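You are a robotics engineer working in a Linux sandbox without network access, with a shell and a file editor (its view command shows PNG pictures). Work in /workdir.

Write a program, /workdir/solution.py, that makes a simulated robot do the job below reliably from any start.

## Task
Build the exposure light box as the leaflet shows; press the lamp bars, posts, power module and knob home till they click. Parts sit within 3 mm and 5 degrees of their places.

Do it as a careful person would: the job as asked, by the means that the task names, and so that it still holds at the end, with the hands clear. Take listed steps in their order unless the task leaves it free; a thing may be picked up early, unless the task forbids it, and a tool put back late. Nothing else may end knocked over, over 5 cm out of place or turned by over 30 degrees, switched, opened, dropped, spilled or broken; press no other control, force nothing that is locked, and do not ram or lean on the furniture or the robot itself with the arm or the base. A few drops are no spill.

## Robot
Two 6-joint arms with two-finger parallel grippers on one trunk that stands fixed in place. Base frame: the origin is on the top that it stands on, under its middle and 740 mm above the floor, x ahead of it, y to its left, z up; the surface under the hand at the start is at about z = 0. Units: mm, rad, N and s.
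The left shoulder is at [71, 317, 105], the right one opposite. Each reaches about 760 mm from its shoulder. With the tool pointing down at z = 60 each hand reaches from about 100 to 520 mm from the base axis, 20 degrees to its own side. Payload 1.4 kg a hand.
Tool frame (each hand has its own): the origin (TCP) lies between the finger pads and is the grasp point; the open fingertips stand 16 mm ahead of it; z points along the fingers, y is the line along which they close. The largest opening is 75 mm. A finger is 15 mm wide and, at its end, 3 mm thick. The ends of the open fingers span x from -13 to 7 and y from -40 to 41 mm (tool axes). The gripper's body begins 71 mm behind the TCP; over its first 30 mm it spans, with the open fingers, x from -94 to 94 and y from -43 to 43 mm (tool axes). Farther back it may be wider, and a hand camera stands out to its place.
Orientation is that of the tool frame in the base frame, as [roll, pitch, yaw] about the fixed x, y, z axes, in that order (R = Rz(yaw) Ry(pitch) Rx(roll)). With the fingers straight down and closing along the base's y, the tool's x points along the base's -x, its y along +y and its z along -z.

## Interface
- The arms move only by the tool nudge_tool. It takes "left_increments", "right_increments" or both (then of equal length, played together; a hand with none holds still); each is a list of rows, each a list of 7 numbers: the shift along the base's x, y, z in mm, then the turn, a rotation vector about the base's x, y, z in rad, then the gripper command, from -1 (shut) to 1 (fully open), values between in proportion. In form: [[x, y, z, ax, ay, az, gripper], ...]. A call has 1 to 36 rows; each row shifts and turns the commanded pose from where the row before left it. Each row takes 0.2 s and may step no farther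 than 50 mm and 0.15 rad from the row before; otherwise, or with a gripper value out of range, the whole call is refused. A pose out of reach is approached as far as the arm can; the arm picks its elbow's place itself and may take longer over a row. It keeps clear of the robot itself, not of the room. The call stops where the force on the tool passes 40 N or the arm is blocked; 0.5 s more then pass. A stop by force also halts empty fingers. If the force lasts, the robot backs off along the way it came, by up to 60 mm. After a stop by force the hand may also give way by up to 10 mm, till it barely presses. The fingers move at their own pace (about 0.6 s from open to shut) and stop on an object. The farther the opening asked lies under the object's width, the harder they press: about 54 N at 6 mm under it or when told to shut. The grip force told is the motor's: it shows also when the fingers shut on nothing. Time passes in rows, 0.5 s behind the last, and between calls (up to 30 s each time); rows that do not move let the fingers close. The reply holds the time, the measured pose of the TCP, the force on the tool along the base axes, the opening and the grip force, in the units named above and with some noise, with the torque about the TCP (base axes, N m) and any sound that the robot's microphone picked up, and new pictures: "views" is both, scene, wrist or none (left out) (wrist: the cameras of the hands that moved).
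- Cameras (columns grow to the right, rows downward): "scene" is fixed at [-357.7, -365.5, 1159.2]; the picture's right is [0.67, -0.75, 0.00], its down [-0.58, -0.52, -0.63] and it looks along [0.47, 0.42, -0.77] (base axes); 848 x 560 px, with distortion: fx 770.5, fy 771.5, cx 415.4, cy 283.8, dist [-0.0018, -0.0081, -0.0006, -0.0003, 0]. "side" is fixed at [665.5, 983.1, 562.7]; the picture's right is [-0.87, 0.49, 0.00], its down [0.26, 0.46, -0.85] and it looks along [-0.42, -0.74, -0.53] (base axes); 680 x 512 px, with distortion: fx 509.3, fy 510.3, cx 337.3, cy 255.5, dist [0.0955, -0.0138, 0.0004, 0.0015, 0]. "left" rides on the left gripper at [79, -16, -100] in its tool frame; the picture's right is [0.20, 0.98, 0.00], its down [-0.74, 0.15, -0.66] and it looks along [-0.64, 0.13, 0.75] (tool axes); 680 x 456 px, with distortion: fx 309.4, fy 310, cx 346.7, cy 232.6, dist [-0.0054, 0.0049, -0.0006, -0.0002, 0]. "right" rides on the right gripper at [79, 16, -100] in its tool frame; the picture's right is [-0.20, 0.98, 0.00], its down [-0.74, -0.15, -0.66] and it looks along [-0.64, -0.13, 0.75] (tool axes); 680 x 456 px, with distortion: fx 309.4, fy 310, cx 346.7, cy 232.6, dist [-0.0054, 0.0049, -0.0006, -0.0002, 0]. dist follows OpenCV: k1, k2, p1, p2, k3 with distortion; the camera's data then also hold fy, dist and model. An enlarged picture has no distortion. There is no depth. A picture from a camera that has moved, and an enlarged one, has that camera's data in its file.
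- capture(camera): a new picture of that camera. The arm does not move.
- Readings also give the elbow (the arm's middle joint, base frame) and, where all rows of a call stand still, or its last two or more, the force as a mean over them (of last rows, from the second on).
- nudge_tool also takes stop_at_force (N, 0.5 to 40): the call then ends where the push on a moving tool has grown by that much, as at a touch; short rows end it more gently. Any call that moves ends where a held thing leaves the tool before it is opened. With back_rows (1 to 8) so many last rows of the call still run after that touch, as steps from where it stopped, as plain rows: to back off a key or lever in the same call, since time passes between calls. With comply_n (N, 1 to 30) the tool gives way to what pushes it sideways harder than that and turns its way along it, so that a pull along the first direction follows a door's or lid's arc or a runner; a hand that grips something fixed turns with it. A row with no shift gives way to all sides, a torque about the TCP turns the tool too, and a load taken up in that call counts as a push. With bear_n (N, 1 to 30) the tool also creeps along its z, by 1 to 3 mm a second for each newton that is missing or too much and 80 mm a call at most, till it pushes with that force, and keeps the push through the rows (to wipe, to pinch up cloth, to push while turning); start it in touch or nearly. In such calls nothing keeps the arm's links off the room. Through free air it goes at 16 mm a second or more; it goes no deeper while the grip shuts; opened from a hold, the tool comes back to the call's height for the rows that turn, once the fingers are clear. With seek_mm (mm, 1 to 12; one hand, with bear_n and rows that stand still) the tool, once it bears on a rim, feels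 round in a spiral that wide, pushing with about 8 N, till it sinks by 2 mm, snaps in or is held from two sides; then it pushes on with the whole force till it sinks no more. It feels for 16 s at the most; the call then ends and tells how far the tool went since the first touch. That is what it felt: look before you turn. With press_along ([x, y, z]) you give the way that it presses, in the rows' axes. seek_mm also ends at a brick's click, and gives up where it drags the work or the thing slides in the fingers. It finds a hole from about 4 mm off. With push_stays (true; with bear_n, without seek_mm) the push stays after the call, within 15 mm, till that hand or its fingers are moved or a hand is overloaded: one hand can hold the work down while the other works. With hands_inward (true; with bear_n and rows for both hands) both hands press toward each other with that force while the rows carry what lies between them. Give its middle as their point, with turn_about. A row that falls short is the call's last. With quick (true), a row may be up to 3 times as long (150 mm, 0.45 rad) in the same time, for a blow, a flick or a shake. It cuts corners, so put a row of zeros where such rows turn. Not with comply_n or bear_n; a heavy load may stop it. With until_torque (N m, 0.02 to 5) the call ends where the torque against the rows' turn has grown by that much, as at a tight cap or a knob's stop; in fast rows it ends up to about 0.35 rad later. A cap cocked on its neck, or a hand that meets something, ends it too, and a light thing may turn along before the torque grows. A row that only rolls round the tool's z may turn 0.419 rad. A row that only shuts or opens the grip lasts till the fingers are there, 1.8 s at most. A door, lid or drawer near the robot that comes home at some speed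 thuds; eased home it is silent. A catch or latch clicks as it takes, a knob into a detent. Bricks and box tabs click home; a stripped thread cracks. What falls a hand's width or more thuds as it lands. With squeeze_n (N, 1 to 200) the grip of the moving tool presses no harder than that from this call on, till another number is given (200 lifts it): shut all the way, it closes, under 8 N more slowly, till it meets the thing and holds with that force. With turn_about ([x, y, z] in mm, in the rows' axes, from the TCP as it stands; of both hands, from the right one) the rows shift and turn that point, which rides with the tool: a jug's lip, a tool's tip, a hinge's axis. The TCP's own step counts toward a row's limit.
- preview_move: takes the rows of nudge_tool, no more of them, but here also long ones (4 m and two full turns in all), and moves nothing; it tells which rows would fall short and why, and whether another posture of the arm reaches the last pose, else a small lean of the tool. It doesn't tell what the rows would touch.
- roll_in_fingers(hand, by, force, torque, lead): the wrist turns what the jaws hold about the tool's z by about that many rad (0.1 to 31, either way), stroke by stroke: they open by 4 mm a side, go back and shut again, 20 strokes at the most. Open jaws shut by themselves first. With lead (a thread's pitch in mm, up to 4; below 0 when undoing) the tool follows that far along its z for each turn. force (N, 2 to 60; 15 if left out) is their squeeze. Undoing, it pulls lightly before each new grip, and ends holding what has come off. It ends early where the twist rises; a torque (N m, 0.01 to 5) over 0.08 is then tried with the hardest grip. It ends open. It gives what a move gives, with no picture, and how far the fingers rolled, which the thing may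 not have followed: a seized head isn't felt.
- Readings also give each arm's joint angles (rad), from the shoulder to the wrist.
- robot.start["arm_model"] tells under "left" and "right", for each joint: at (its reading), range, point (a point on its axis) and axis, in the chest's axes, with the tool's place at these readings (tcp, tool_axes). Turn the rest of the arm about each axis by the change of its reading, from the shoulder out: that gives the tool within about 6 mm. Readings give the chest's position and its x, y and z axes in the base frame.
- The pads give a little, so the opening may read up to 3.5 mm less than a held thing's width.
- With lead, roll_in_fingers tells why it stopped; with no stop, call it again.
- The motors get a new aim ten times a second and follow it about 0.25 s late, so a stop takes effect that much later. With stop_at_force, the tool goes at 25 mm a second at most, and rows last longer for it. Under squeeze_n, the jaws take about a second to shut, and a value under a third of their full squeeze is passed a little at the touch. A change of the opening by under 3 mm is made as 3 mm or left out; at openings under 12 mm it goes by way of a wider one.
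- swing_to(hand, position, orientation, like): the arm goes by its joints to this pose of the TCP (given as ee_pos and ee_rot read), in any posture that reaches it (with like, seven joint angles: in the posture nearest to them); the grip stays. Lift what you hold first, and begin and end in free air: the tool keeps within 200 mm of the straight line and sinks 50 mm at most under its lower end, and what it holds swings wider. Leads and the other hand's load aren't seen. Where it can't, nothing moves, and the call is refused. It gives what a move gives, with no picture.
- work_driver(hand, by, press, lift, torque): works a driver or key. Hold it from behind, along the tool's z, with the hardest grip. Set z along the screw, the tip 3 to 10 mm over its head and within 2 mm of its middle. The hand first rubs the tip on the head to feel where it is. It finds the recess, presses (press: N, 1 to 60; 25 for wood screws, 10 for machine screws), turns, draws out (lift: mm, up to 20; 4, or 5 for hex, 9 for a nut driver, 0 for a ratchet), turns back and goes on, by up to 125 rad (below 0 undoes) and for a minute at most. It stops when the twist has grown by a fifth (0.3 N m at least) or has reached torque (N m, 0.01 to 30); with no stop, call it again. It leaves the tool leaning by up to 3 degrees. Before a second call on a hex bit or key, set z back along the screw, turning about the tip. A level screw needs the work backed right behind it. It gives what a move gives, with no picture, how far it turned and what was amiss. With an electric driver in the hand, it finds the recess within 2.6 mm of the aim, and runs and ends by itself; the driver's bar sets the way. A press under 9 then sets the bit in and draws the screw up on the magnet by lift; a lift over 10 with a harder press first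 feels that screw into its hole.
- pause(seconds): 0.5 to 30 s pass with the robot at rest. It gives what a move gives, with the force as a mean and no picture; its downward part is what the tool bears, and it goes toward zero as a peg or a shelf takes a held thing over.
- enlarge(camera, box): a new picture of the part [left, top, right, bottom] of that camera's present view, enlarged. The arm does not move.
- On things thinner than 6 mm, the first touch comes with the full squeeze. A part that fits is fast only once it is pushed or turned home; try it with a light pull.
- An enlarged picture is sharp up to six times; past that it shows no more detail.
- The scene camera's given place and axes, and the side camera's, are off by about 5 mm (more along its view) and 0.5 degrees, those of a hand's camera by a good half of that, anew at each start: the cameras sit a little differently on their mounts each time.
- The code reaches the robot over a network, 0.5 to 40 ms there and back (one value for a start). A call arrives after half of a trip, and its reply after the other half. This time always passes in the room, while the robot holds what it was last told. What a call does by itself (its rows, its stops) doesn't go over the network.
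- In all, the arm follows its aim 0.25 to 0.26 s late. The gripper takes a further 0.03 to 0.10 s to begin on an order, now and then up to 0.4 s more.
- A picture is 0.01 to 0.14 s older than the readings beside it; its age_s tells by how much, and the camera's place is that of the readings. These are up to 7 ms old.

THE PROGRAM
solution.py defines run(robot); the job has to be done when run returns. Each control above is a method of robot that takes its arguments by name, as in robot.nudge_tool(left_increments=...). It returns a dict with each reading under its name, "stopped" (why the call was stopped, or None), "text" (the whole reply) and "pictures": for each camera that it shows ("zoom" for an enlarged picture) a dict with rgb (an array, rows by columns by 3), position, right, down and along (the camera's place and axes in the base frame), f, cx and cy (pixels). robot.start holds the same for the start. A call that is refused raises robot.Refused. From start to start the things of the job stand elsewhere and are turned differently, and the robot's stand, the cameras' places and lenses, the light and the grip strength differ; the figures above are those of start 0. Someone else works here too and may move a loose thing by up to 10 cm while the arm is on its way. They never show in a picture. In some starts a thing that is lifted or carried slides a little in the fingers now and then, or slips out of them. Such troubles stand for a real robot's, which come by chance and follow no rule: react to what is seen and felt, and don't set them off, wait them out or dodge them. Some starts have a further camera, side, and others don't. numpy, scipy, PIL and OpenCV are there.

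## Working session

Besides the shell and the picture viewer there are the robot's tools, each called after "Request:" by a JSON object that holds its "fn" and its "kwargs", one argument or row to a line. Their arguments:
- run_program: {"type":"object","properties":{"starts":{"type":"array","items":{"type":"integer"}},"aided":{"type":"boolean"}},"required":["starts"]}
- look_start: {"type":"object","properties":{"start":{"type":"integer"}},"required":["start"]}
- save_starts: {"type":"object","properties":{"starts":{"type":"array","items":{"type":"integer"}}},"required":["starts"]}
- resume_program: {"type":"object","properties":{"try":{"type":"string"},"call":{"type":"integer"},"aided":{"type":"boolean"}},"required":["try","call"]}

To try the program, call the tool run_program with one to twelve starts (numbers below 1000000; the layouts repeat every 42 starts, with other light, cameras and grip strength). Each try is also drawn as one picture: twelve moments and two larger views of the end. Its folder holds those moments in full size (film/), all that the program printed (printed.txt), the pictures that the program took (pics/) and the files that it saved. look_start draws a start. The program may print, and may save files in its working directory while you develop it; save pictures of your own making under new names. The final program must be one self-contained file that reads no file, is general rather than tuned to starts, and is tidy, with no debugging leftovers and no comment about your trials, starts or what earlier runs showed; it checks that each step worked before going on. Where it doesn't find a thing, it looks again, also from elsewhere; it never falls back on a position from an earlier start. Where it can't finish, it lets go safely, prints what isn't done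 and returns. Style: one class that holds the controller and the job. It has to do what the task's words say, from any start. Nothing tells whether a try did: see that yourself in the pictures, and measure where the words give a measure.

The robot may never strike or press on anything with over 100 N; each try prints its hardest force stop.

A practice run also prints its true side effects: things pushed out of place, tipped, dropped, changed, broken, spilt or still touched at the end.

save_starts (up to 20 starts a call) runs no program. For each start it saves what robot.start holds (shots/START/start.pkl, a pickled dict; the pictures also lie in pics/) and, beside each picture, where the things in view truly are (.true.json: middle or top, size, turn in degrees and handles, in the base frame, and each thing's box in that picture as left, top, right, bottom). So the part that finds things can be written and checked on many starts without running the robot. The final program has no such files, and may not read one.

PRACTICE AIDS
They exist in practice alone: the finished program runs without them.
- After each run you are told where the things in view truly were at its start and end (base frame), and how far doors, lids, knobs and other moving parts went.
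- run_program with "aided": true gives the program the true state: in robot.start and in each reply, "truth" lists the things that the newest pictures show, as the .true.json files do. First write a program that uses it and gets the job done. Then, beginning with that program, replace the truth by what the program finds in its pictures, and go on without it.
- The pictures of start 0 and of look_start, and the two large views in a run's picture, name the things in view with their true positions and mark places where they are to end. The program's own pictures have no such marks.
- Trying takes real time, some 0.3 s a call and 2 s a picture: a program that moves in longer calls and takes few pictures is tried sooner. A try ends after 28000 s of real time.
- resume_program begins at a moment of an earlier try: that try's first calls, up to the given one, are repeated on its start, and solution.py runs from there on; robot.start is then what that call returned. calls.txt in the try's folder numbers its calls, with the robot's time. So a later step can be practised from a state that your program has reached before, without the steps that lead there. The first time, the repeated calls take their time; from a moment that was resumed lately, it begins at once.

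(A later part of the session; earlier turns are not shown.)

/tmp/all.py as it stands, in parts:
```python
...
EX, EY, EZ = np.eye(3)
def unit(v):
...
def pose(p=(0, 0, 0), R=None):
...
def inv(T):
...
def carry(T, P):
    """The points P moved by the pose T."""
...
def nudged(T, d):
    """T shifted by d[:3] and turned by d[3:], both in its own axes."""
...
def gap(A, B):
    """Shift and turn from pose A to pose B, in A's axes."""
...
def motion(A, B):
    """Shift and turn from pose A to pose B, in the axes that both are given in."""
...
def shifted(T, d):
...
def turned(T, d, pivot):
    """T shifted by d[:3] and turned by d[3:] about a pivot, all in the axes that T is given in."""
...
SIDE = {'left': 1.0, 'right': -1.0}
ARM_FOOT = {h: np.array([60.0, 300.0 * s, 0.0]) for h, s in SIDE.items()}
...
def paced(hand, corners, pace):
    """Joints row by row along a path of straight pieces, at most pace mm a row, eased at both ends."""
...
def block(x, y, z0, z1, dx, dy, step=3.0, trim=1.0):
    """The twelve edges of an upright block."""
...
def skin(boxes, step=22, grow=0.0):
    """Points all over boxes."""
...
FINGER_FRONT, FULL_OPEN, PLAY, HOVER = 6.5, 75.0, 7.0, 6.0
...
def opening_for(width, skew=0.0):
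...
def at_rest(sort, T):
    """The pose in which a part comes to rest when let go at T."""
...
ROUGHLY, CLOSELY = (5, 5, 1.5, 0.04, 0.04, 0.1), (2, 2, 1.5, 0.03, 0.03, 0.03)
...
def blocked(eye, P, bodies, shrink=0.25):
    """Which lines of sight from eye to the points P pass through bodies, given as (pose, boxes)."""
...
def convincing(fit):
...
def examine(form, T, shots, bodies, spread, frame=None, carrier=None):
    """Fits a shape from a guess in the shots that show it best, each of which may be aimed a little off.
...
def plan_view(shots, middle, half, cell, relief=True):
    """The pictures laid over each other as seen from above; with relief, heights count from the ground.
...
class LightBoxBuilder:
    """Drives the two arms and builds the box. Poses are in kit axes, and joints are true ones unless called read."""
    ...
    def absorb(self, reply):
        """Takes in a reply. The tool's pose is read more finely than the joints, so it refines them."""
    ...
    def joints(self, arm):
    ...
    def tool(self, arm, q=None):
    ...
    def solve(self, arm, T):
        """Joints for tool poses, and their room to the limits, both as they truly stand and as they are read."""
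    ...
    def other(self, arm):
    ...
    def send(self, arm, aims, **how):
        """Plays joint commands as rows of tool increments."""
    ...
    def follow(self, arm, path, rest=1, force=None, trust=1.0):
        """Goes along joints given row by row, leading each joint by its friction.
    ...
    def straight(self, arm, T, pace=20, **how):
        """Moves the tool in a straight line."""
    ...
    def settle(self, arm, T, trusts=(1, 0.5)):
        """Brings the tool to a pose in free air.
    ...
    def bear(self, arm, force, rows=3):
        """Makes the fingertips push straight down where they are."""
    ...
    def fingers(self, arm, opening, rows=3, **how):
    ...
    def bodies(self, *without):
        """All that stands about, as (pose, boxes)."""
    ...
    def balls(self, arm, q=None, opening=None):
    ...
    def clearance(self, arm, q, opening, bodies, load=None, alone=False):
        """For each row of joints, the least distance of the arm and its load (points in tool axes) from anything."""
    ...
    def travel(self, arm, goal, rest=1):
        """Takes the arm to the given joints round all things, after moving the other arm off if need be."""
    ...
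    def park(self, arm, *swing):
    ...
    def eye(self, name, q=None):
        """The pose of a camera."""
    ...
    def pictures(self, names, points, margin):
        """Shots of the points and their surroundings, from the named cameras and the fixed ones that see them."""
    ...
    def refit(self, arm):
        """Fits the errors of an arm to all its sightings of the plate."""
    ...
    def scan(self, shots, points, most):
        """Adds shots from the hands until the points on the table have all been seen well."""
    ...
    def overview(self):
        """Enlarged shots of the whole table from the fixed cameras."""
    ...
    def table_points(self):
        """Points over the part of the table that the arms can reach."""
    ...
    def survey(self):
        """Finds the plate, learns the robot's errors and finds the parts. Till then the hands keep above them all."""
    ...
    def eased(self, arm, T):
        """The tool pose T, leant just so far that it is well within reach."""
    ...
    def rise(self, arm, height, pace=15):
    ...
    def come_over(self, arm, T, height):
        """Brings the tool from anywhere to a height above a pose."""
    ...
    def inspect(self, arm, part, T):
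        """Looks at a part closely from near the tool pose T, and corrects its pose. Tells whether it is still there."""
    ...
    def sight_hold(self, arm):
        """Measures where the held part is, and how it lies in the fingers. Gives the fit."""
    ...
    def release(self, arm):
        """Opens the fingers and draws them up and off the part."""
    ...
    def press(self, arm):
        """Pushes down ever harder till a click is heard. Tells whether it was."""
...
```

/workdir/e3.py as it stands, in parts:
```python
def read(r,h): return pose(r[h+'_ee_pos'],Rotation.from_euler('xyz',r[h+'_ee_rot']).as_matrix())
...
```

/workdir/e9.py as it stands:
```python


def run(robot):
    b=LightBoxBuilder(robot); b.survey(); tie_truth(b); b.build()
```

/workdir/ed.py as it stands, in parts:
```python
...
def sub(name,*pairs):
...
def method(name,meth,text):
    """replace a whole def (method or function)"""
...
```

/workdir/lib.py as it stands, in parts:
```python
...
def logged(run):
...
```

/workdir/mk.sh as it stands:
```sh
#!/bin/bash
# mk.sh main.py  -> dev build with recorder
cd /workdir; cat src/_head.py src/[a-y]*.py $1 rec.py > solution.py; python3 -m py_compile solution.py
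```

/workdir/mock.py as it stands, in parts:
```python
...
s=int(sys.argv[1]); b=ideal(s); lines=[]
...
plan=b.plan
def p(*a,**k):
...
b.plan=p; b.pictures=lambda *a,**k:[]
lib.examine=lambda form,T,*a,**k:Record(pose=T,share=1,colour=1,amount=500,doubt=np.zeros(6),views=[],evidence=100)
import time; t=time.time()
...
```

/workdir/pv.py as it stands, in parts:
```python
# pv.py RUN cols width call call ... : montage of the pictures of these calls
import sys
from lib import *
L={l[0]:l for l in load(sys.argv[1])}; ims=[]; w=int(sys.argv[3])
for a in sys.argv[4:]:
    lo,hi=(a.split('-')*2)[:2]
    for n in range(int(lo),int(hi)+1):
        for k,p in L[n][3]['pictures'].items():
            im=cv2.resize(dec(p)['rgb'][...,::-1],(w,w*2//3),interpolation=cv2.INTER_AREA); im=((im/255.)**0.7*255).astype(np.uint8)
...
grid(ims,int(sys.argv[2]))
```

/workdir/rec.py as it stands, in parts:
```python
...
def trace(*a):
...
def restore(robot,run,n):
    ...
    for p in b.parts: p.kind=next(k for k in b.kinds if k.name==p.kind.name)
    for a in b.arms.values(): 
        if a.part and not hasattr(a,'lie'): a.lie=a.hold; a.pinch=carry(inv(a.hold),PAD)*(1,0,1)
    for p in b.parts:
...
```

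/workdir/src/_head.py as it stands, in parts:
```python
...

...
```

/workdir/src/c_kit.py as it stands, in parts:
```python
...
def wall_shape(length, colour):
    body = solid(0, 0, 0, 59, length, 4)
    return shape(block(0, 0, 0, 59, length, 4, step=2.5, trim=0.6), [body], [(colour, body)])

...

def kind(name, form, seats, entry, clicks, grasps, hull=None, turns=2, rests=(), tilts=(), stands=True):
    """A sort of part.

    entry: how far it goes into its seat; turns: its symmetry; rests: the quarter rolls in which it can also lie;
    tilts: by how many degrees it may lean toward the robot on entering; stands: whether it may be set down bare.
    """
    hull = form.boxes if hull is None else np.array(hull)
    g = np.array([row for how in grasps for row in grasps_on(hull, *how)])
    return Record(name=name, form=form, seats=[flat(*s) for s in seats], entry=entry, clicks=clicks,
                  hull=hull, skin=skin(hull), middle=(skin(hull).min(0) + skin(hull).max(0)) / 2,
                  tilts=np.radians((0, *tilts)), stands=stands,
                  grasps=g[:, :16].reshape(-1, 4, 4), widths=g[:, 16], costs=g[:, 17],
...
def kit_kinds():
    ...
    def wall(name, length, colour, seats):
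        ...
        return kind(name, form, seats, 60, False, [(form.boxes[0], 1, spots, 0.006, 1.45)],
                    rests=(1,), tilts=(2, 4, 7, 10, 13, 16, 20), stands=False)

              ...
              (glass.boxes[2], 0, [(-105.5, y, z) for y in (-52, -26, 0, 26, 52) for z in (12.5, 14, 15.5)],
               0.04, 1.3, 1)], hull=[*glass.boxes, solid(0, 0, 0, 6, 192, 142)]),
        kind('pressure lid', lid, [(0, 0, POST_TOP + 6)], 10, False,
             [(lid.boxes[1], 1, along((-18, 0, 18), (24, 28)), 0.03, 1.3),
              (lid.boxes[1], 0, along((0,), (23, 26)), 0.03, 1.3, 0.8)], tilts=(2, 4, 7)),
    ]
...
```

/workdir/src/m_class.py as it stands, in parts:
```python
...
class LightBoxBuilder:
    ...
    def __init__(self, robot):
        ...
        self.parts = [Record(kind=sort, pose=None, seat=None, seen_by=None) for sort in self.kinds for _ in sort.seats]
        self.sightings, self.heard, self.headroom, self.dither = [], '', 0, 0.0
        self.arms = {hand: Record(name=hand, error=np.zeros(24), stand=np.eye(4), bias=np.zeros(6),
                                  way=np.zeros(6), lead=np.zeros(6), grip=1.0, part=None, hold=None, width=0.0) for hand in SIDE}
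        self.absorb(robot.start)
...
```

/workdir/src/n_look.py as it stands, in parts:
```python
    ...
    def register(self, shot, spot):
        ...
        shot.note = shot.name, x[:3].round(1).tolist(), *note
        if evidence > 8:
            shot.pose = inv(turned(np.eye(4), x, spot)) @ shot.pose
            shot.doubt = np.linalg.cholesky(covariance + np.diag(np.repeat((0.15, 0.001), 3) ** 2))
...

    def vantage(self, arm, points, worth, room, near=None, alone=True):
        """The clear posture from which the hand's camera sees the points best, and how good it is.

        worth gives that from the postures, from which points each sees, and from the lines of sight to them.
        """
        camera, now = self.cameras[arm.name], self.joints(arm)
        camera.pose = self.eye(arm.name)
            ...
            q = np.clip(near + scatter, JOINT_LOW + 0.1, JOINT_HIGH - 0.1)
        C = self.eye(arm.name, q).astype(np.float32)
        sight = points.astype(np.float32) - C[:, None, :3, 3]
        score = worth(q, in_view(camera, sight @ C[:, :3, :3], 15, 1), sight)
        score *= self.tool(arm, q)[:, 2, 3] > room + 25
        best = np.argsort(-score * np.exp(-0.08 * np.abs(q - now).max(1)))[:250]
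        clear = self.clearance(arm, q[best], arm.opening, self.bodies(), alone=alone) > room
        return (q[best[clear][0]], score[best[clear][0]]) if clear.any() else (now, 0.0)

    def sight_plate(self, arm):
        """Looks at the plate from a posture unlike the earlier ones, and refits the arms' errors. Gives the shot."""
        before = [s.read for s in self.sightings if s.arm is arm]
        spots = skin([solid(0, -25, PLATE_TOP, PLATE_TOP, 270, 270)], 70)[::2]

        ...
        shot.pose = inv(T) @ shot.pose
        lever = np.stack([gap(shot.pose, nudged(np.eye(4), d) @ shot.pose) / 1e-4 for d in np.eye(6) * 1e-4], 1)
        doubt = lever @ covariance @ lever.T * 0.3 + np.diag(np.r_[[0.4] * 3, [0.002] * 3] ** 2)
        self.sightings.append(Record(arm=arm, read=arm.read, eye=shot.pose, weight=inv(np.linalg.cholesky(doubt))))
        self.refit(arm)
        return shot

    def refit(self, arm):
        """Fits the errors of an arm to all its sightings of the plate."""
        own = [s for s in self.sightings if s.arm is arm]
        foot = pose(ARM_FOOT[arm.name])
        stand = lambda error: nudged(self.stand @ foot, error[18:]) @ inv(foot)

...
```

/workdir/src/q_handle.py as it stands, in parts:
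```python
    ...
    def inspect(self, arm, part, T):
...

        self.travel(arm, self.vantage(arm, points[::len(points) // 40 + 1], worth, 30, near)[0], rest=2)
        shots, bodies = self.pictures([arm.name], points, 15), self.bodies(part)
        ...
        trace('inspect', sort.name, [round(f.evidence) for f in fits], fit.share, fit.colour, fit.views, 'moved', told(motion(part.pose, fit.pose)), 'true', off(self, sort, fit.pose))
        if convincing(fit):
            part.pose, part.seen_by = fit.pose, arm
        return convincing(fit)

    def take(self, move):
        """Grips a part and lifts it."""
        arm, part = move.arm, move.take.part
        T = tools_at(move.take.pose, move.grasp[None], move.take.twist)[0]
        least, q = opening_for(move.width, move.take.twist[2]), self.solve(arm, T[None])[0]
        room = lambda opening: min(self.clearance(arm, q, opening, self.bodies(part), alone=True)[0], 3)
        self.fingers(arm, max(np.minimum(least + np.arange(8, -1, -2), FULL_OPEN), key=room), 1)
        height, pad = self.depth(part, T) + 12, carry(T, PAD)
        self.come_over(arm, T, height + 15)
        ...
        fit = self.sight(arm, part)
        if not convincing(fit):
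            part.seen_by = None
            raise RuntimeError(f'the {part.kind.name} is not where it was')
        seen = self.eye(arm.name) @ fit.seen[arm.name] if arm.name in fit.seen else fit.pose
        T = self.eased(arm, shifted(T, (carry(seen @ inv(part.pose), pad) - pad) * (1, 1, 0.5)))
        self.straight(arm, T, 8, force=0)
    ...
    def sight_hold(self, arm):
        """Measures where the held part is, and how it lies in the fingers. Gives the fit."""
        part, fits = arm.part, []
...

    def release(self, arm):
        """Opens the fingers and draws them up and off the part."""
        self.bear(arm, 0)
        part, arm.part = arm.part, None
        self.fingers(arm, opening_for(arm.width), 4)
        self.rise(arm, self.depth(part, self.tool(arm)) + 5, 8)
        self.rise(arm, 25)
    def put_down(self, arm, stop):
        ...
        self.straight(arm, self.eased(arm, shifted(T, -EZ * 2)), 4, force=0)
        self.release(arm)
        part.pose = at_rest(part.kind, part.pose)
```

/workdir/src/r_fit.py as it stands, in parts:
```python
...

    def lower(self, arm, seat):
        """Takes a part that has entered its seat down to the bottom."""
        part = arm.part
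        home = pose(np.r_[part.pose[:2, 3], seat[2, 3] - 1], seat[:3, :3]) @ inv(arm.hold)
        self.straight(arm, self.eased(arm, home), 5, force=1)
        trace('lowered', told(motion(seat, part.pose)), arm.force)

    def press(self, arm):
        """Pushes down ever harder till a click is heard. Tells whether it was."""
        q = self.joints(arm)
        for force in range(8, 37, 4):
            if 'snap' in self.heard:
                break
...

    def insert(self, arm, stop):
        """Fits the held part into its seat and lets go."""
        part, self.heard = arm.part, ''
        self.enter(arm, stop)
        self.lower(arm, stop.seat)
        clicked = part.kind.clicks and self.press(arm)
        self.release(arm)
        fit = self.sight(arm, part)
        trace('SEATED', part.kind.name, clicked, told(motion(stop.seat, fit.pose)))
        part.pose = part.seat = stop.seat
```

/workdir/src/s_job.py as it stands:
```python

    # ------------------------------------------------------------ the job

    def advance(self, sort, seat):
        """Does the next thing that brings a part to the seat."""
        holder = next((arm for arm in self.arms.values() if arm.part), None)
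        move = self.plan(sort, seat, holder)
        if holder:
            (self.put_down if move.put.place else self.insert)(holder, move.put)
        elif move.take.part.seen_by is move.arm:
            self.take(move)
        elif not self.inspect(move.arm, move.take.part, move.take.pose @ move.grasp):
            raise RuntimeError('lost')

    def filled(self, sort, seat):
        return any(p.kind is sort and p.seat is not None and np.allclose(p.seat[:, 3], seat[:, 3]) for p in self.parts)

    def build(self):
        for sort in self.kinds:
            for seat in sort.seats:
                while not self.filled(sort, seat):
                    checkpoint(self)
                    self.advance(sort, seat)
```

View /workdir/m1.png

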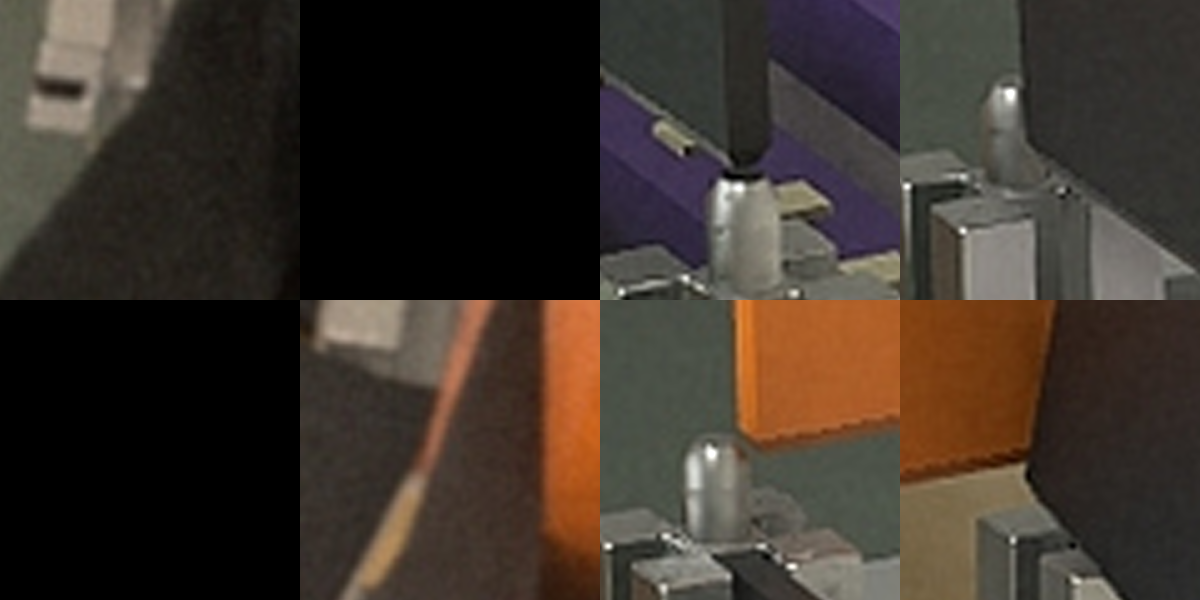

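```bash
cd /workdir && python3 - <<'E'
from ed import *
sub('c_kit',"block(0, 0, 0, 59, length, 4, step=2.5, trim=0.6)","block(0, 0, 2, 59, length, 4, step=2.5, trim=0.6)",
 "def kind(name, form, seats, entry, clicks, grasps, hull=None, turns=2, rests=(), tilts=(), stands=True):",
 "def kind(name, form, seats, entry, clicks, grasps, bite=2.2, hull=None, turns=2, rests=(), tilts=(), stands=True):",
 """    entry: how far it goes into its seat; turns: its symmetry; rests: the quarter rolls in which it can also lie;
    tilts: by how many degrees it may lean toward the robot on entering; stands: whether it may be set down bare.
""","""    entry: how far it goes into its seat; bite: how much of that shows that it fits; turns: its symmetry;
    rests: the quarter rolls in which it can also lie; tilts: by how many degrees it may lean toward the robot
    on entering; stands: whether it may be set down bare.
""",
 "entry=entry, clicks=clicks,","entry=entry, bite=bite, clicks=clicks,",
 "rests=(1,), tilts=(2, 4, 7,","bite=4, rests=(1,), tilts=(2, 4, 7,",
 "0.04, 1.3, 1)], hull=","0.04, 1.3, 1)], bite=5, hull=",
 "0.03, 1.3, 0.8)], tilts=","0.03, 1.3, 0.8)], bite=8, tilts=")

# vantage with occlusion
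sub('n_look',"""        C = self.eye(arm.name, q).astype(np.float32)
""","""        q[0] = now
        C = self.eye(arm.name, q).astype(np.float32)
""",
"""        best = np.argsort(-score * np.exp(-0.08 * np.abs(q - now).max(1)))[:250]
        clear = self.clearance(arm, q[best], arm.opening, self.bodies(), alone=alone) > room
        return (q[best[clear][0]], score[best[clear][0]]) if clear.any() else (now, 0.0)
""","""        score *= np.exp(-0.08 * np.abs(q - now).max(1))
        best = np.argsort(-score)[:250]
        best = best[self.clearance(arm, q[best], arm.opening, self.bodies(), alone=alone) > room][:80]
        if not len(best):
            return now, 0.0
        if of is not None:
            P, r, _ = self.balls(self.other(arm))
            hiding = self.bodies(of)[3:] + [(np.eye(4), np.c_[P, np.outer(r, [0.9] * 3)])] * (not alone)
            score[best] *= [1.01 - blocked(eye, points, hiding).mean() for eye in C[best, :3, 3]]
        return q[best[score[best].argmax()]], score[best].max()
""",
"def vantage(self, arm, points, worth, room, near=None, alone=True):","def vantage(self, arm, points, worth, room, near=None, of=None, alone=True):",
"""        worth gives that from the postures, from which points each sees, and from the lines of sight to them.
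""","""        worth gives that from the postures, from which points each sees, and from the lines of sight to them.
        If they are points of a part, what stands in front of them counts too.
""")
sub('n_look',"""        lever = np.stack([gap(shot.pose, nudged(np.eye(4), d) @ shot.pose) / 1e-4 for d in np.eye(6) * 1e-4], 1)
        doubt = lever @ covariance @ lever.T * 0.3 + np.diag(np.r_[[0.4] * 3, [0.002] * 3] ** 2)
        self.sightings.append(Record(arm=arm, read=arm.read, eye=shot.pose, weight=inv(np.linalg.cholesky(doubt))))
        self.refit(arm)
        return shot
""","""        self.refit(arm, shot.pose, covariance * 0.3, np.zeros(3))
        return shot
""",
'''    def refit(self, arm):
        """Fits the errors of an arm to all its sightings of the plate."""
        own = [s for s in self.sightings if s.arm is arm]
        foot = pose(ARM_FOOT[arm.name])
''','''    def refit(self, arm, eye, covariance, spot):
        """Notes where the hand's camera is, with its covariance about a spot, and fits the arm's errors anew."""
        lever = np.stack([gap(eye, turned(eye, d, spot)) / 1e-4 for d in np.eye(6) * 1e-4], 1)
        doubt = lever @ covariance @ lever.T + np.diag(np.repeat((0.4, 0.002), 3) ** 2)
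        arm.sightings.append(Record(read=arm.read, eye=eye, weight=inv(np.linalg.cholesky(doubt))))
        own, foot = arm.sightings, pose(ARM_FOOT[arm.name])
''',
"        before = [s.read for s in self.sightings if s.arm is arm]\n","        before = [s.read for s in arm.sightings]\n",
"""        if evidence > 8:
""","""        shot.evidence, shot.spot = evidence, spot
        if evidence > 8:
""")
sub('m_class',"self.sightings, self.heard, self.headroom, self.dither = [], '', 0, 0.0","self.heard, self.headroom, self.dither = '', 0, 0.0",
"""bias=np.zeros(6),
                                  way=np.zeros(6), lead=np.zeros(6), grip=1.0, part=None, hold=None, width=0.0) for hand in SIDE}""",
"""sightings=[], bias=np.zeros(6),
                                  way=np.zeros(6), lead=np.zeros(6), grip=1.0, part=None) for hand in SIDE}""")

sub('q_handle',"30, near)[0], rest=2)","30, near, part)[0], rest=2)")
method('q_handle','sight','''
    def sight(self, arm, part, learn=False):
        """Measures the pose of a part from where the hands are, and may refit the arm there. Gives the fit."""
        self.send(arm, [arm.aim])
        shots = self.pictures(SIDE, carry(part.pose, part.kind.skin), 35)
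        fit = examine(part.kind.form, part.pose, shots, self.bodies(part), CLOSELY)
        trace('sight', fit.share, fit.colour, fit.views, 'reg', [s.note for s in shots], 'moved', told(motion(part.pose, fit.pose)), 'sd', told(fit.doubt), 'true', off(self, part.kind, fit.pose))
        for shot in shots:
            if learn and shot.name == arm.name and shot.evidence > 40:
                self.refit(arm, shot.pose, shot.doubt @ shot.doubt.T, shot.spot)
        return fit

    def watch(self, arm, part):
        """Posts a free hand where its camera sees the part in the other hand, and from a new side."""
        points = carry(part.pose, skin(part.kind.hull[:1], 999))
        points = np.vstack([points + EZ * 3, points - EZ * 20])
        others = unit([points.mean(0) - self.eye(name)[:3, 3] for name in self.cameras if name != arm.name])

        def worth(q, seen, sight):
            far, line = np.linalg.norm(sight.mean(1), axis=1), unit(sight.mean(1))
            apart = np.linalg.norm(np.cross(line[:, None], others), axis=2).min(1)
            return seen.mean(1) ** 3 * np.minimum(apart, 0.5) * np.clip(-line[:, 2], 0, 0.55) / (abs(far - 380) + 600)

        self.travel(arm, self.vantage(arm, points, worth, 55, of=part, alone=False)[0])
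''')

method('r_fit','enter','''
    def hover(self, arm, stop):
        """Holds the part just over its seat, and measures it there till it is where it was taken to be."""
        part = arm.part
        for _ in range(3):
            self.settle(arm, shifted(stop.pose, EZ * HOVER) @ inv(arm.hold), (0.7, 0.4))
            before = part.pose
            self.sight_hold(arm)
            if np.abs(carry(before, part.kind.sole) - carry(part.pose, part.kind.sole)).max() < 1.5:
                break

    def enter(self, arm, stop):
        """Sets the held part lightly on the mouth of its seat, again and again till it sinks in."""
        part, sort, trim, seen = arm.part, arm.part.kind, np.zeros(3), 0
        sunk = lambda: (carry(stop.pose, sort.sole) - carry(part.pose, sort.sole))[:, 2].min()
        self.come_over(arm, stop.pose @ inv(arm.hold), 25)
        self.watch(self.other(arm), part)
        self.sight_hold(arm)
        for attempt in range(16):
            if attempt >= seen:
                self.hover(arm, stop)
                seen = attempt + 4
            aim = shifted(stop.pose, np.r_[self.random.normal(size=2) * min(0.08 * attempt, 0.8), 0])
            T = shifted(aim, trim) @ inv(arm.hold)
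            self.settle(arm, shifted(T, EZ * HOVER), (0.3,))
            self.straight(arm, shifted(T, -EZ * (sort.bite + 3)), 3, force=0)
            trim += 0.3 * np.clip(aim[:3, 3] - part.pose[:3, 3], -2, 2) * (1, 1, 0)
            trace('land', attempt, told(motion(stop.pose, part.pose)), sunk(), arm.force)
            if not sort.clicks:
                self.sight_hold(arm)
                seen = 0
                trace('  seen', told(motion(stop.pose, part.pose)), sunk())
            if sunk() > sort.bite:
                return
            self.straight(arm, shifted(T, EZ * (HOVER + 6 * (not sort.clicks))), 10, rest=0, force=0)
        raise RuntimeError(f'the {sort.name} does not go into its seat')
''')
method('r_fit','lower','''
    def lower(self, arm, seat):
        """Takes a part that has entered its seat down to the bottom. A long way is gone with a light grip."""
        part = arm.part
        begin = pose(part.pose[:3, 3], seat[:3, :3]) @ inv(arm.hold)
        way = part.pose[2, 3] - seat[2, 3] + 1
        if way > 20:
            self.fingers(arm, 0, squeeze_n=5)
        tools = np.array([self.eased(arm, shifted(begin, -EZ * d)) for d in np.linspace(0, way, int(abs(way) / 8) + 2)])
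        self.follow(arm, paced(arm.name, [self.joints(arm), *self.solve(arm, tools)[0]], 5), force=1)
        trace('lowered', told(motion(seat, part.pose)), arm.force, arm.opening)
''')
method('r_fit','insert','''
    def insert(self, arm, stop):
        """Fits the held part into its seat, lets go, and checks that it sits there."""
        part, self.heard = arm.part, ''
        self.enter(arm, stop)
        self.lower(arm, stop.seat)
        clicked = part.kind.clicks and self.press(arm)
        self.release(arm, stop.seat)
        fit = self.sight(arm, part, learn=True)
        trace('SEATED', part.kind.name, clicked, told(motion(stop.seat, fit.pose)))
        if convincing(fit):
            part.pose = fit.pose
        elif not clicked:
            self.relocate(arm, part, self.tool(arm))
        miss = carry(part.pose, part.kind.skin) - carry(stop.seat, part.kind.skin)
        if not (clicked if part.kind.clicks else np.abs(miss).max() < 2.6):
            raise RuntimeError(f'the {part.kind.name} did not go home')
        part.pose = part.seat = stop.seat
''')
sub('c_kit',"tilts=np.radians((0, *tilts)), stands=stands,","sole=skin(hull)[skin(hull)[:, 2] < 1], tilts=np.radians((0, *tilts)), stands=stands,")
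sub('q_handle',"""        if convincing(fit):
            part.pose, arm.hold = fit.pose, inv(self.tool(arm)) @ fit.pose
            arm.lie = mount @ fit.seen[arm.name] if arm.name in fit.seen else arm.hold
        return fit
""","""        if not convincing(fit):
            raise RuntimeError(f'the {part.kind.name} is not made out in the fingers')
        part.pose, arm.hold = fit.pose, inv(self.tool(arm)) @ fit.pose
        arm.lie = mount @ fit.seen[arm.name] if arm.name in fit.seen else arm.hold
""","and how it lies in the fingers. Gives the fit.","and how it lies in the fingers.",
'''    def release(self, arm):
        """Opens the fingers and draws them up and off the part."""
        self.bear(arm, 0)
        part, arm.part = arm.part, None
        self.fingers(arm, opening_for(arm.width), 4)
''','''    def release(self, arm, T):
        """Opens the fingers and draws them up and off the part, which stays at pose T."""
        self.bear(arm, 0)
        part, arm.part = arm.part, None
        part.pose = T
        self.fingers(arm, self.widest(arm, part, self.joints(arm), opening_for(arm.width)), 4, squeeze_n=200)
''',
"""        self.release(arm)
        part.pose = at_rest(part.kind, part.pose)
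""","""        self.release(arm, at_rest(part.kind, part.pose))
""",
"""        least, q = opening_for(move.width, move.take.twist[2]), self.solve(arm, T[None])[0]
        room = lambda opening: min(self.clearance(arm, q, opening, self.bodies(part), alone=True)[0], 3)
        self.fingers(arm, max(np.minimum(least + np.arange(8, -1, -2), FULL_OPEN), key=room), 1)
""","""        self.fingers(arm, self.widest(arm, part, self.solve(arm, T)[0], opening_for(move.width, move.take.twist[2])), 1)
""",
'''    def take(self, move):
''','''    def relocate(self, arm, part, T):
        """Looks at a part from near the tool pose T, and looks for it if it isn't there."""
        if not self.inspect(arm, part, T):
            self.find(part)

    def widest(self, arm, part, q, least):
        """The opening, of some mm over the least, that keeps the fingers clear of all but the part."""
        room = lambda opening: min(self.clearance(arm, q[None], opening, self.bodies(part), alone=True)[0], 3)
        return max(np.minimum(least + np.arange(8, -1, -2), FULL_OPEN), key=room)

    def take(self, move):
''')
open('src/o_find.py','a').write('''
    def find(self, part):
        """Looks for a part, first round where it last was, and then all over the table."""
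        areas = [((0, -130), (720, 380), 4)] * 2
        if part.pose is not None:
            reach = 150 + np.linalg.norm(part.kind.skin[:, :2], axis=1).max()
            areas = [(carry(part.pose, part.kind.middle)[:2], (reach, reach), 3)] * 2 + areas
        part.pose = part.seen_by = None
        for middle, half, cell in areas:
            for arm in self.arms.values():
                self.park(arm)
            points = self.table_points()
            points = points[(np.abs(points[:, :2] - middle) < np.array(half) - 20).all(1)]
            shots = self.scan(self.overview() if cell > 3 else self.pictures([], points, 0), points, 8 if cell > 3 else 3)
            self.search(part.kind, plan_view(shots, middle, half, cell), shots)
            if part.pose is not None:
                return
        raise RuntimeError(f'a {part.kind.name} was not found')
''')
open('src/s_job.py','w').write('''
    # ------------------------------------------------------------ the job

    def advance(self, sort, seat):
        """Does the next thing that brings a part to the seat."""
        holder = next((arm for arm in self.arms.values() if arm.part), None)
        lost = next((part for part in self.parts if part.pose is None and part.kind is sort), None)
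        if lost and not holder:
            return self.find(lost)
        move = self.plan(sort, seat, holder)
        if holder:
            (self.put_down if move.put.place else self.insert)(holder, move.put)
        elif move.take.part.seen_by is move.arm:
            self.take(move)
        else:
            self.relocate(move.arm, move.take.part, move.take.pose @ move.grasp)

    def recover(self):
        """Brings the hands into free air after a mishap."""
        for arm in self.arms.values():
            self.send(arm, [arm.aim] * 3, squeeze_n=200)
            if arm.part and arm.opening < 0.4 * arm.width:
                part, arm.part = arm.part, None
                part.pose = at_rest(part.kind, part.pose)
            if self.tool(arm)[2, 3] < 170:
                self.rise(arm, 40)

    def filled(self, sort, seat):
        return any(p.kind is sort and p.seat is not None and np.allclose(p.seat[:, 3], seat[:, 3]) for p in self.parts)

    def fill(self, sort, seat):
        """Fits a part of a sort into a seat. After each mishap, the ways are chosen more at random."""
        mishaps, shaken = 0, False
        for _ in range(60):
            checkpoint(self)
            try:
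                if shaken:
                    shaken = False
                    self.recover()
                self.dither = 0.3 * mishaps
                self.advance(sort, seat)
            except (RuntimeError, self.robot.Refused) as trouble:
                print(f'Trying again: {trouble}')
                trace('MISHAP', trouble)
                mishaps, shaken = mishaps + 1, True
            if self.filled(sort, seat):
                return
            if mishaps > 3:
                break
        raise RuntimeError(f'a {sort.name} could not be fitted')

    def build(self):
        for sort in self.kinds:
            for seat in sort.seats:
                if not self.filled(sort, seat):
                    self.fill(sort, seat)
        for arm in self.arms.values():
            self.park(arm)
''')
sub('mock.py',"views=[],","views=[],seen={},")
sub('rec.py',"""    for a in b.arms.values(): 
""","""    if 'sightings' in vars(b):
        for a in b.arms.values():
            own=[s for s in b.sightings if s.arm is a]; a.sightings=own[:-1]; read,a.read=a.read,own[-1].read; a.error=np.zeros(24)
            b.refit(a,own[-1].eye,np.zeros((6,6)),np.zeros(3)); a.read=read
        del b.sightings
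    for a in b.arms.values(): 
""")
E
time python3 mock.py 5 MISHAP 2>&1 | tail; time python3 mock.py 0 MISHAP 2>&1 | tail
```

```text
5 ok 433 calls 772 s; cpu 20 9 detours
0 ok 432 calls 800 s; cpu 25 7 detours
real	0m21.299s
user	0m22.033s
sys	0m0.364s

real	0m26.129s
user	0m26.523s
sys	0m0.300s
```

```bash
cd /workdir && python3 - <<'E'
from ed import *
sub('r_fit',"""        elif not clicked:
""","""        elif not clicked:
            self.rise(arm, part.kind.entry)
""")
open('e9.py','w').write('''

def run(robot):
    if robot.start['t']>5:
        r,n=open('/workdir/resume.txt').read().split(); b=restore(robot,r,int(n)); b.absorb(robot.start)
    else:
        b=LightBoxBuilder(robot); b.survey(); tie_truth(b)
    b.build()
''')
E
echo 019_start5 493 > resume.txt; ./mk.sh e9.py
```

```text
(no output)
```

Request:
{"fn": "resume_program", "kwargs": {
  "try": "019_start5",
  "call": 493,
  "aided": true
}}

```text
start 5: the program crashed; ended at 1424 s after 480 calls; force stops 0; side effects: uv lid is still touched; picture: runs/020_start5/film.png
truly, at the start (base frame, mm): short wall middle [244.0, 369.0, 41.0], turned -96.0 degrees; short wall middle [278.0, 366.0, 41.0], turned -96.0 degrees; long wall middle [312.0, 363.0, 41.0], turned -96.0 degrees; long wall middle [346.0, 359.0, 41.0], turned -96.0 degrees; glass top middle [483.0, 387.0, 17.0], turned 175.0 degrees; pressure lid middle [485.0, -306.0, 28.0], turned -97.0 degrees; lamp bar middle [193.0, -168.0, 17.0], turned -96.0 degrees; lamp bar middle [213.0, -437.0, 8.0], turned -151.0 degrees; lamp bar middle [280.0, -177.0, 17.0], turned -96.0 degrees; lamp bar middle [362.0, -163.0, 17.0], turned -76.0 degrees; corner post middle [211.0, -316.0, 52.0], turned -96.0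 degrees; corner post middle [265.0, -321.0, 52.0], turned -96.0 degrees; corner post middle [320.0, -327.0, 52.0], turned -96.0 degrees; corner post middle [375.0, -332.0, 52.0], turned -96.0 degrees; power module middle [238.0, 134.0, 21.0], turned -96.0 degrees; timer knob middle [239.0, -168.0, 19.0], turned 13.0 degrees
truly, at the end (base frame, mm): short wall middle [416.0, -44.0, 63.0], turned 174.0 degrees; short wall middle [437.0, 165.0, 63.0], turned 174.0 degrees; long wall middle [506.0, 53.0, 63.0], turned 84.0 degrees; long wall middle [347.0, 68.0, 63.0], turned 84.0 degrees; glass top middle [427.0, 60.0, 101.0], turned 84.0 degrees; pressure lid middle [164.0, -518.0, 288.0], turned 117.0 degrees; lamp bar middle [480.0, 54.0, 36.0], turned -96.0 degrees; lamp bar middle [409.0, 61.0, 36.0], turned -96.0 degrees; lamp bar middle [444.0, 58.0, 36.0], turned -95.0 degrees; lamp bar middle [373.0, 65.0, 36.0], turned -96.0 degrees; corner post middle [517.0, 156.0, 62.0], turned -6.0 degrees; corner post middle [337.0, -37.0, 62.0], turned -96.0 degrees; corner post middle [357.0, 172.0, 62.0], turned -6.0 degrees; corner post middle [496.0, -53.0, 62.0], turned -96.0 degrees; power module middle [313.0, 126.0, 38.0], turned -96.0 degrees; timer knob middle [300.0, 2.0, 44.0], turned 31.0 degrees
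Trying again: the fingers missed the pressure lid
Trying again: a pressure lid was not found
Trying again: a pressure lid was not found
Trying again: a pressure lid was not found
Traceback (most recent call last):
  File "solution.py", line 1851, in run
    _R=_Rec(robot); _run(_R)
                    ~~~~^^^^
  File "solution.py", line 1825, in run
    b.build()
    ~~~~~~~^^
  File "solution.py", line 1815, in build
    self.fill(sort, seat)
    ~~~~~~~~~^^^^^^^^^^^^
  File "solution.py", line 1809, in fill
    raise RuntimeError(f'a {sort.name} could not be fitted')
RuntimeError: a pressure lid could not be fitted
```

```bash
cd /workdir; cat > tr.sh <<'E'
#!/bin/bash
# tr.sh RUN [from [to]] : condensed trace
python3 - "$@" <<'P'
import sys,re
r=sys.argv[1]; lo=int(sys.argv[2]) if len(sys.argv)>2 else 0; hi=int(sys.argv[3]) if len(sys.argv)>3 else 1e9
for l in open(f'/workdir/runs/{r}/trace.txt'):
    m=re.match(r'\[(\d+) ',l)
    if not m or not lo<=int(m[1])<=hi or l.strip().endswith('CP') or ' press ' in l: continue
    l=re.sub(r'\((\w)\w+ (\d+) ([\d.]+) \[.*?\]\)',r'\1\2:\3',l); l=re.sub(r' reg \[.*?\] moved',' moved',l); l=re.sub(r' sd \[.*?\]','',l)
    print(l.strip().replace('0.','.')[:200] if 0 else re.sub(r'(?<![\d])0\.','.',l.strip())[:200])
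P
E
chmod +x tr.sh; ./tr.sh 020_start5 0 790
```

```text
[493 t658] plan long wall 2.7 [(left [-290.0 -144.0 10.0] 50 14.4 [0 0 0]) (left [.0 80.0 93.0] 50 12.7 .0)]
[497 t664] inspect long wall [227] .92 .94 [s249:.91 l220:.93 s148:.91] moved [-.3 -.9 1.6 0 .1 .1] true ([-.3 -1.0 .5] .4 0)
[497 t664] plan long wall 2.71 [(left [-290.0 -145.0 12.0] 50 14.1 [0 0 0]) (left [.0 80.0 93.0] 50 12.7 .0)]
[505 t671] sight .9 .88 [s236:.92 s108:.85 l103:.95] moved [.1 -.4 .4 -.1 0 .0] true ([-.2 -1.3 .9] .4 0)
[506 t674] at grasp [.5 -.1 .4 -.1 .4 -.1]
[513 t680] hold 3.0 [.92] .82 [s228:.94 s89:.9 l80:.86] moved [-1.6 -.8 -.2 -.5 -.2 .3] true ([-.4 -1.3 1.6] .5 0)
[513 t680] plan long wall 2.33 [(left [.0 80.0 93.0] 50 14.0 1.4)]
[520 t695] hold 3.0 [.77 .79 .8] .6 [r259:.86 s185:.85 l85:.56] moved [-3.6 -6.0 -.9 -2.6 -.6 .4] true ([-.2 .1 -.1] -.1 2)
[526 t700] hold 3.0 [.77 .77 .77] .4 [r255:.73 s180:.81 l87:.83] moved [3.4 1.0 -.2 1.0 0 -.4] true ([-.7 .1 -.6] -.1 4)
[532 t705] hold 3.0 [.83 .83 .83] .71 [r260:.84 s185:.83 l87:.84] moved [-.7 -.4 -.6 -.1 0 .1] true ([.1 0 -.6] .5 2)
[534 t710] land 0 [-.7 -.6 -6.5 -.1 .1 .0] 6.29 [ 1.7 -1.3 -1.4]
[538 t711] hold 3.0 [.82 .82 .82] .62 [r249:.83 s171:.85 l84:.74] moved [.0 .6 .2 -.2 0 .0] true ([.1 -.8 -.7] .4 3)
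[538 t711]   seen [-.7 0 -6.3 -.3 .1 .0] 6.19
[540 t719] lowered [-1.2 -2.0 -1.0 -.3 0 -.0] [-5.3 -.4 -2.2] 4.0
[549 t727] sight .83 .51 [r228:.82 s148:.97 l92:.66 s9:.52] moved [0 -.5 0 -.6 .1 -.0] true ([.7 0 -.5] .3 0)
[549 t727] SEATED long wall False [0 -.5 0 -.6 .1 -.0]
[549 t727] plan long wall 1.22 [(left [-290.0 -110.0 10.0] 20 23.6 [0 0 0]) (left [.0 -80.0 93.0] 20 25.6 .0)]
[553 t734] inspect long wall [189] .88 .82 [s299:.84 l202:.92 s49:.92] moved [-.5 -1.4 1.2 -.3 0 -.0] true ([-1.2 -1.6 .1] .2 0)
[553 t734] plan long wall 1.22 [(left [-291.0 -111.0 12.0] 20 25.2 [0 0 0]) (left [.0 -80.0 93.0] 20 25.6 .0)]
[561 t741] sight .9 .81 [s297:.9 l165:.9 s48:.92] moved [-.2 -.1 .1 -.1 -.1 -.1] true ([-1.4 -1.7 .2] .2 0)
[562 t744] at grasp [-.2 -.4 .5 -.3 .1 .1]
[569 t750] hold 3.3 [.9] .75 [s275:.98 l96:.67 s51:.9] moved [-.1 -.2 -.5 -.7 -.2 .0] true ([-1.2 -1.3 1.0] .2 0)
[569 t750] plan long wall .57 [(left [.0 -80.0 93.0] 20 25.9 .0)]
[576 t762] hold 3.3 [.84 .84 .84] .42 [s119:.87 r183:.71 s94:.95 l92:.96] moved [.1 1.6 .9 -.7 -1.0 .2] true ([-.2 -.1 -.7] -.4 1)
[583 t767] hold 3.3 [.85] .33 [s132:.93 r182:.76 s97:.86 l89:.95] moved [2.3 -1.0 .4 0 -.2 -.3] true ([-.5 -.2 -.3] -.2 0)
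[590 t772] hold 3.3 [.87] .41 [s133:.93 r181:.81 s101:.84 l90:.94] moved [-1.0 .6 -.3 0 .1 .2] true ([-.4 .6 -.5] -.3 0)
[592 t777] land 0 [-.5 .7 -6.5 .1 0 .0] 6.49 [ 1.3 -.8 -.3]
[597 t778] hold 3.3 [.87] .24 [s126:.86 r177:.79 s97:.98 l90:.94] moved [.5 -.3 0 -.1 -.1 -.1] true ([-.9 .1 -.1] .3 0)
[597 t778]   seen [.1 .3 -6.6 0 -.1 -.0] 6.42
[599 t783] lowered [-.7 0 -.5 .1 .2 .1] [ .2 -.4  2.5] 4.0
[608 t790] sight .85 .1 [s130:.87 l162:.78 r197:.86 s58:.98] moved [.0 .1 -.1 -.2 0 .2] true ([.0 .1 -.6] .6 0)
[608 t790] SEATED long wall False [.0 .1 -.1 -.2 0 .2]
[608 t790] plan short wall 1.09 [(left [-290.0 -178.0 10.0] 20 17.2 [0 0 0]) (left [-105.0 0 93.0] 20 32.9 .0)]
[611 t798] inspect short wall [98] .83 .97 [l188:.83 s118:.83] moved [-.7 -1.1 .8 -.8 .2 .1] true ([-1.1 -.7 -.3] .4 0)
[611 t798] plan short wall 1.1 [(left [-291.0 -179.0 11.0] 20 17.2 [0 0 0]) (left [-105.0 0 93.0] 20 32.9 .0)]
[618 t805] sight .92 .96 [s175:.92 l140:.92] moved [-.4 -.7 2.1 .6 -.2 -.2] true ([-1.6 -1.6 1.8] .2 0)
[619 t808] at grasp [.3 1.0 -.4 0 .3 -.1]
[625 t813] hold 3.0 [.96] .98 [s216:.98 l124:.93] moved [.2 -2.7 1.6 -.5 -.2 .3] true ([-2.2 -3.4 3.2] .6 1)
[625 t813] plan short wall .39 [(left [-105.0 0 93.0] 20 30.3 .0)]
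[632 t821] hold 3.0 [.83 .83 .83] .86 [r194:.79 s137:.83 l115:.92 s72:.82] moved [2.2 -.1 -2.6 .6 -1.0 .1] true ([-.3 -.2 .1] .2 1)
[639 t826] hold 3.0 [.85] .82 [s178:.93 r194:.8 l126:.89 s85:.8] moved [2.0 -.5 -.2 -.2 .1 -.2] true ([-.5 -.3 .1] .1 0)
[646 t830] hold 3.0 [.86] .83 [s180:.92 r194:.81 l128:.92 s85:.8] moved [0 -.3 -.2 0 -.1 -.0] true ([.0 -.2 .4] .3 0)
[648 t835] land 0 [.1 -.3 -6.4 -.1 -.1 -.1] 6.26 [ 1.3 -.3  .3]
[653 t836] hold 3.0 [.85 .85 .85] .79 [s169:.9 l126:.89 r185:.82 s91:.77] moved [.1 .4 .1 .1 .1 .1] true ([-.3 -.3 .3] .4 0)
[653 t836]   seen [.3 0 -6.2 0 0 -.0] 6.19
[655 t842] lowered [.2 -1.1 -.5 0 .1 .0] [-.1  .6  1. ] 4.0
[664 t849] sight .96 .73 [s163:.94 l145:.97 r167:.98 s84:.99] moved [-.3 0 .1 0 -.1 .1] true ([.1 -.2 -.4] .5 0)
[664 t849] SEATED short wall False [-.3 0 .1 0 -.1 .1]
[664 t849] plan short wall 1.33 [(left [-290.0 -212.0 10.0] 30 35.3 [0 0 0]) (left [105.0 0 93.0] 30 32.7 .0)]
[668 t854] inspect short wall [179] .95 .96 [l186:.95 s166:.96 s115:.93] moved [-.7 -.9 .7 -.7 .2 .2] true ([-1.5 -.3 -.4] .4 0)
[668 t854] plan short wall 1.34 [(left [-291.0 -213.0 11.0] 30 35.9 [0 0 0]) (left [105.0 0 93.0] 30 32.7 .0)]
[676 t861] sight .95 .99 [s227:.95 l148:.96 s123:.95] moved [.1 -.6 1.4 .3 -.1 -.0] true ([-1.4 -1.1 1.0] .4 0)
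[677 t863] at grasp [.9 .9 .1 .3 0 -.1]
[684 t869] hold 3.0 [.95] .99 [s209:.97 l124:.94 s107:.94] moved [-.4 -1.7 -.5 -.6 0 .2] true ([-1.5 -1.6 1.4] .4 1)
[684 t869] plan short wall .5 [(left [105.0 0 93.0] 30 33.9 .0)]
[684 t869] travel: no clear way for the left arm
[691 t883] hold 3.0 [.92] .84 [s221:.92 l124:.86 r152:.97] moved [3.3 1.4 .8 .7 -1.1 -.2] true ([-.4 -.2 -.5] .3 1)
[697 t888] hold 3.0 [.83 .83 .84] .85 [s224:.75 l130:.88 r152:.92] moved [1.1 -1.4 -.8 -.1 .3 -.2] true ([-.7 0 -.0] .1 0)
[699 t893] land 0 [0 .8 -6.0 .1 .1 .1] 5.81 [ 1.2 -1.1  .3]
[703 t894] hold 3.0 [.83 .83 .83] .84 [s213:.71 l127:.88 r147:.95] moved [-.3 -.2 .1 0 .1 -.0] true ([-.8 -.3 .6] -.6 0)
[703 t894]   seen [-.3 .6 -5.9 .1 .1 .1] 5.73
[705 t900] lowered [0 .1 .5 -.1 -.1 -.1] [-.3 -.9  .4] 4.0
[713 t908] sight .96 .84 [s167:.95 r168:.99 l137:.95] moved [-.2 0 .3 -.1 -.1 .0] true ([.1 .2 -.2] .4 0)
[713 t908] SEATED short wall False [-.2 0 .3 -.1 -.1 .0]
[713 t908] plan glass top 1.9 [(left [-331.0 24.0 9.0] 20 6.1 [0 0 0]) (left [.0 0 102.0] 20 13.2 .0)]
[717 t912] inspect glass top [379] .95 .53 [s537:.95 l405:.96 s79:.91] moved [.1 -.2 .3 -.1 .1 -.0] true ([-.6 -.1 .3] .4 0)
[717 t912] plan glass top 1.89 [(left [-331.0 24.0 9.0] 20 6.2 [0 0 0]) (left [.0 0 102.0] 20 13.2 .0)]
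[725 t919] sight .93 .56 [s477:.94 l260:.91 s63:.9] moved [.6 -.5 .2 0 .0 .0] true ([.0 -.6 .4] .4 0)
[726 t922] at grasp [1.3 0 1.3 .1 .1 .1]
[733 t928] hold 18.5 [.89] .66 [s467:.91 l192:.82 s131:.89] moved [1.6 -1.2 -4.8 .1 -1.0 .0] true ([-.9 -1.1 .6] .4 4)
[733 t928] plan glass top .49 [(left [.0 0 102.0] 20 15.2 .0)]
[740 t937] hold 18.5 [.88] .69 [s400:.92 s213:.94 l186:.8 r145:.77] moved [.9 .8 2.5 .4 -.6 -.0] true ([-.4 .2 .3] -.1 1)
[747 t942] hold 18.5 [.89] .72 [s422:.94 s219:.94 l185:.8 r171:.8] moved [1.4 -.7 -.1 0 0 -.1] true ([-.5 .2 .5] .5 0)
[749 t947] land 0 [-.4 .2 -6.6 .2 0 .0] 6.32 [ 1.9 -.1 -4.1]
[754 t948] hold 18.5 [.88] .69 [s424:.95 s223:.93 l186:.81 r193:.76] moved [-.4 0 -.1 0 .0 -.0] true ([-.8 -.5 .2] .4 0)
[754 t948]   seen [-.7 .1 -6.8 .2 0 .0] 6.37
[755 t950] lowered [-1.1 -.2 1.0 .6 -.1 -.1] [-1.   1.1 -3.1] 18.5
[764 t957] sight .89 .64 [s498:.95 s231:.93 l216:.82 r226:.77] moved [-1.0 -.2 .7 0 -.1 -.0] true ([-1.1 -.7 .7] .4 0)
[764 t957] SEATED glass top False [-1.0 -.2 .7 0 -.1 -.0]
[764 t957] plan pressure lid 1.95 [(right [357.0 95.0 9.0] 40 16.2 [0 0 0]) (right [.0 0 109.0] 40 16.5 .0)]
[768 t963] inspect pressure lid [267] .86 .68 [s369:.86 r238:.79 s197:.92] moved [1.4 -1.0 2.3 0 .0 -.0] true ([0 -.2 2.0] -.1 0)
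[768 t963] plan pressure lid 1.96 [(right [359.0 94.0 11.0] 40 18.5 [0 0 0]) (right [.0 0 109.0] 40 16.5 .0)]
[777 t970] sight .86 .73 [s392:.87 r177:.72 s200:.91 l136:.95] moved [-.2 .1 0 0 0 .0] true ([-.3 -.1 2.0] -.1 0)
[778 t973] at grasp [-.5 -.7 -.3 .2 .1 -.0]
[779 t975] MISHAP the fingers missed the pressure lid
[782 t979] plan pressure lid 2.1 [(right [359.0 94.0 11.0] 40 18.5 [0 0 0]) (right [.0 0 109.0] 40 16.5 .0)]
[786 t981] inspect pressure lid [-22] .15 .24 [s438:.21 r271:.06 s205:.12] moved [-.1 -2.1 -1.9 2.0 .6 1.8] true ([-86.0 -6.4 -66.9] 10.7 5)
[790 t992] scan right .42 .83 1.0
```

```bash
cd /workdir && python3 - <<'E'
from lib import *
L=logged('020_start5')
print([ (n,L[n][3]['right_opening'],L[n][3]['right_finger_force']) for n in range(769,784) if 'right_opening' in L[n][3]])
print([t for n in range(765,769) for t in L[n][3].get('truth') or [] if 'lid' in t['name']][:1])
E
python3 pv.py 020_start5 3 560 766-768 774-777 784-786
```

```text
[(769, 27.4, 0.1), (770, 27.4, 0.1), (771, 27.4, 0.1), (772, 27.4, 0.1), (773, 27.4, 0.0), (778, 27.4, 0.1), (779, 15.5, 59.4), (780, 15.5, 59.3), (781, 15.5, 58.9), (782, 15.5, 59.1), (783, 15.5, 58.8)]
[{'name': 'pressure lid', 'centre': [485.0, -306.0, 28.0], 'size': [189.0, 139.0, 38.0], 'yaw': -97.0, 'tilt': 0, 'foot_top_z': [9.0, 47.0]}]
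```

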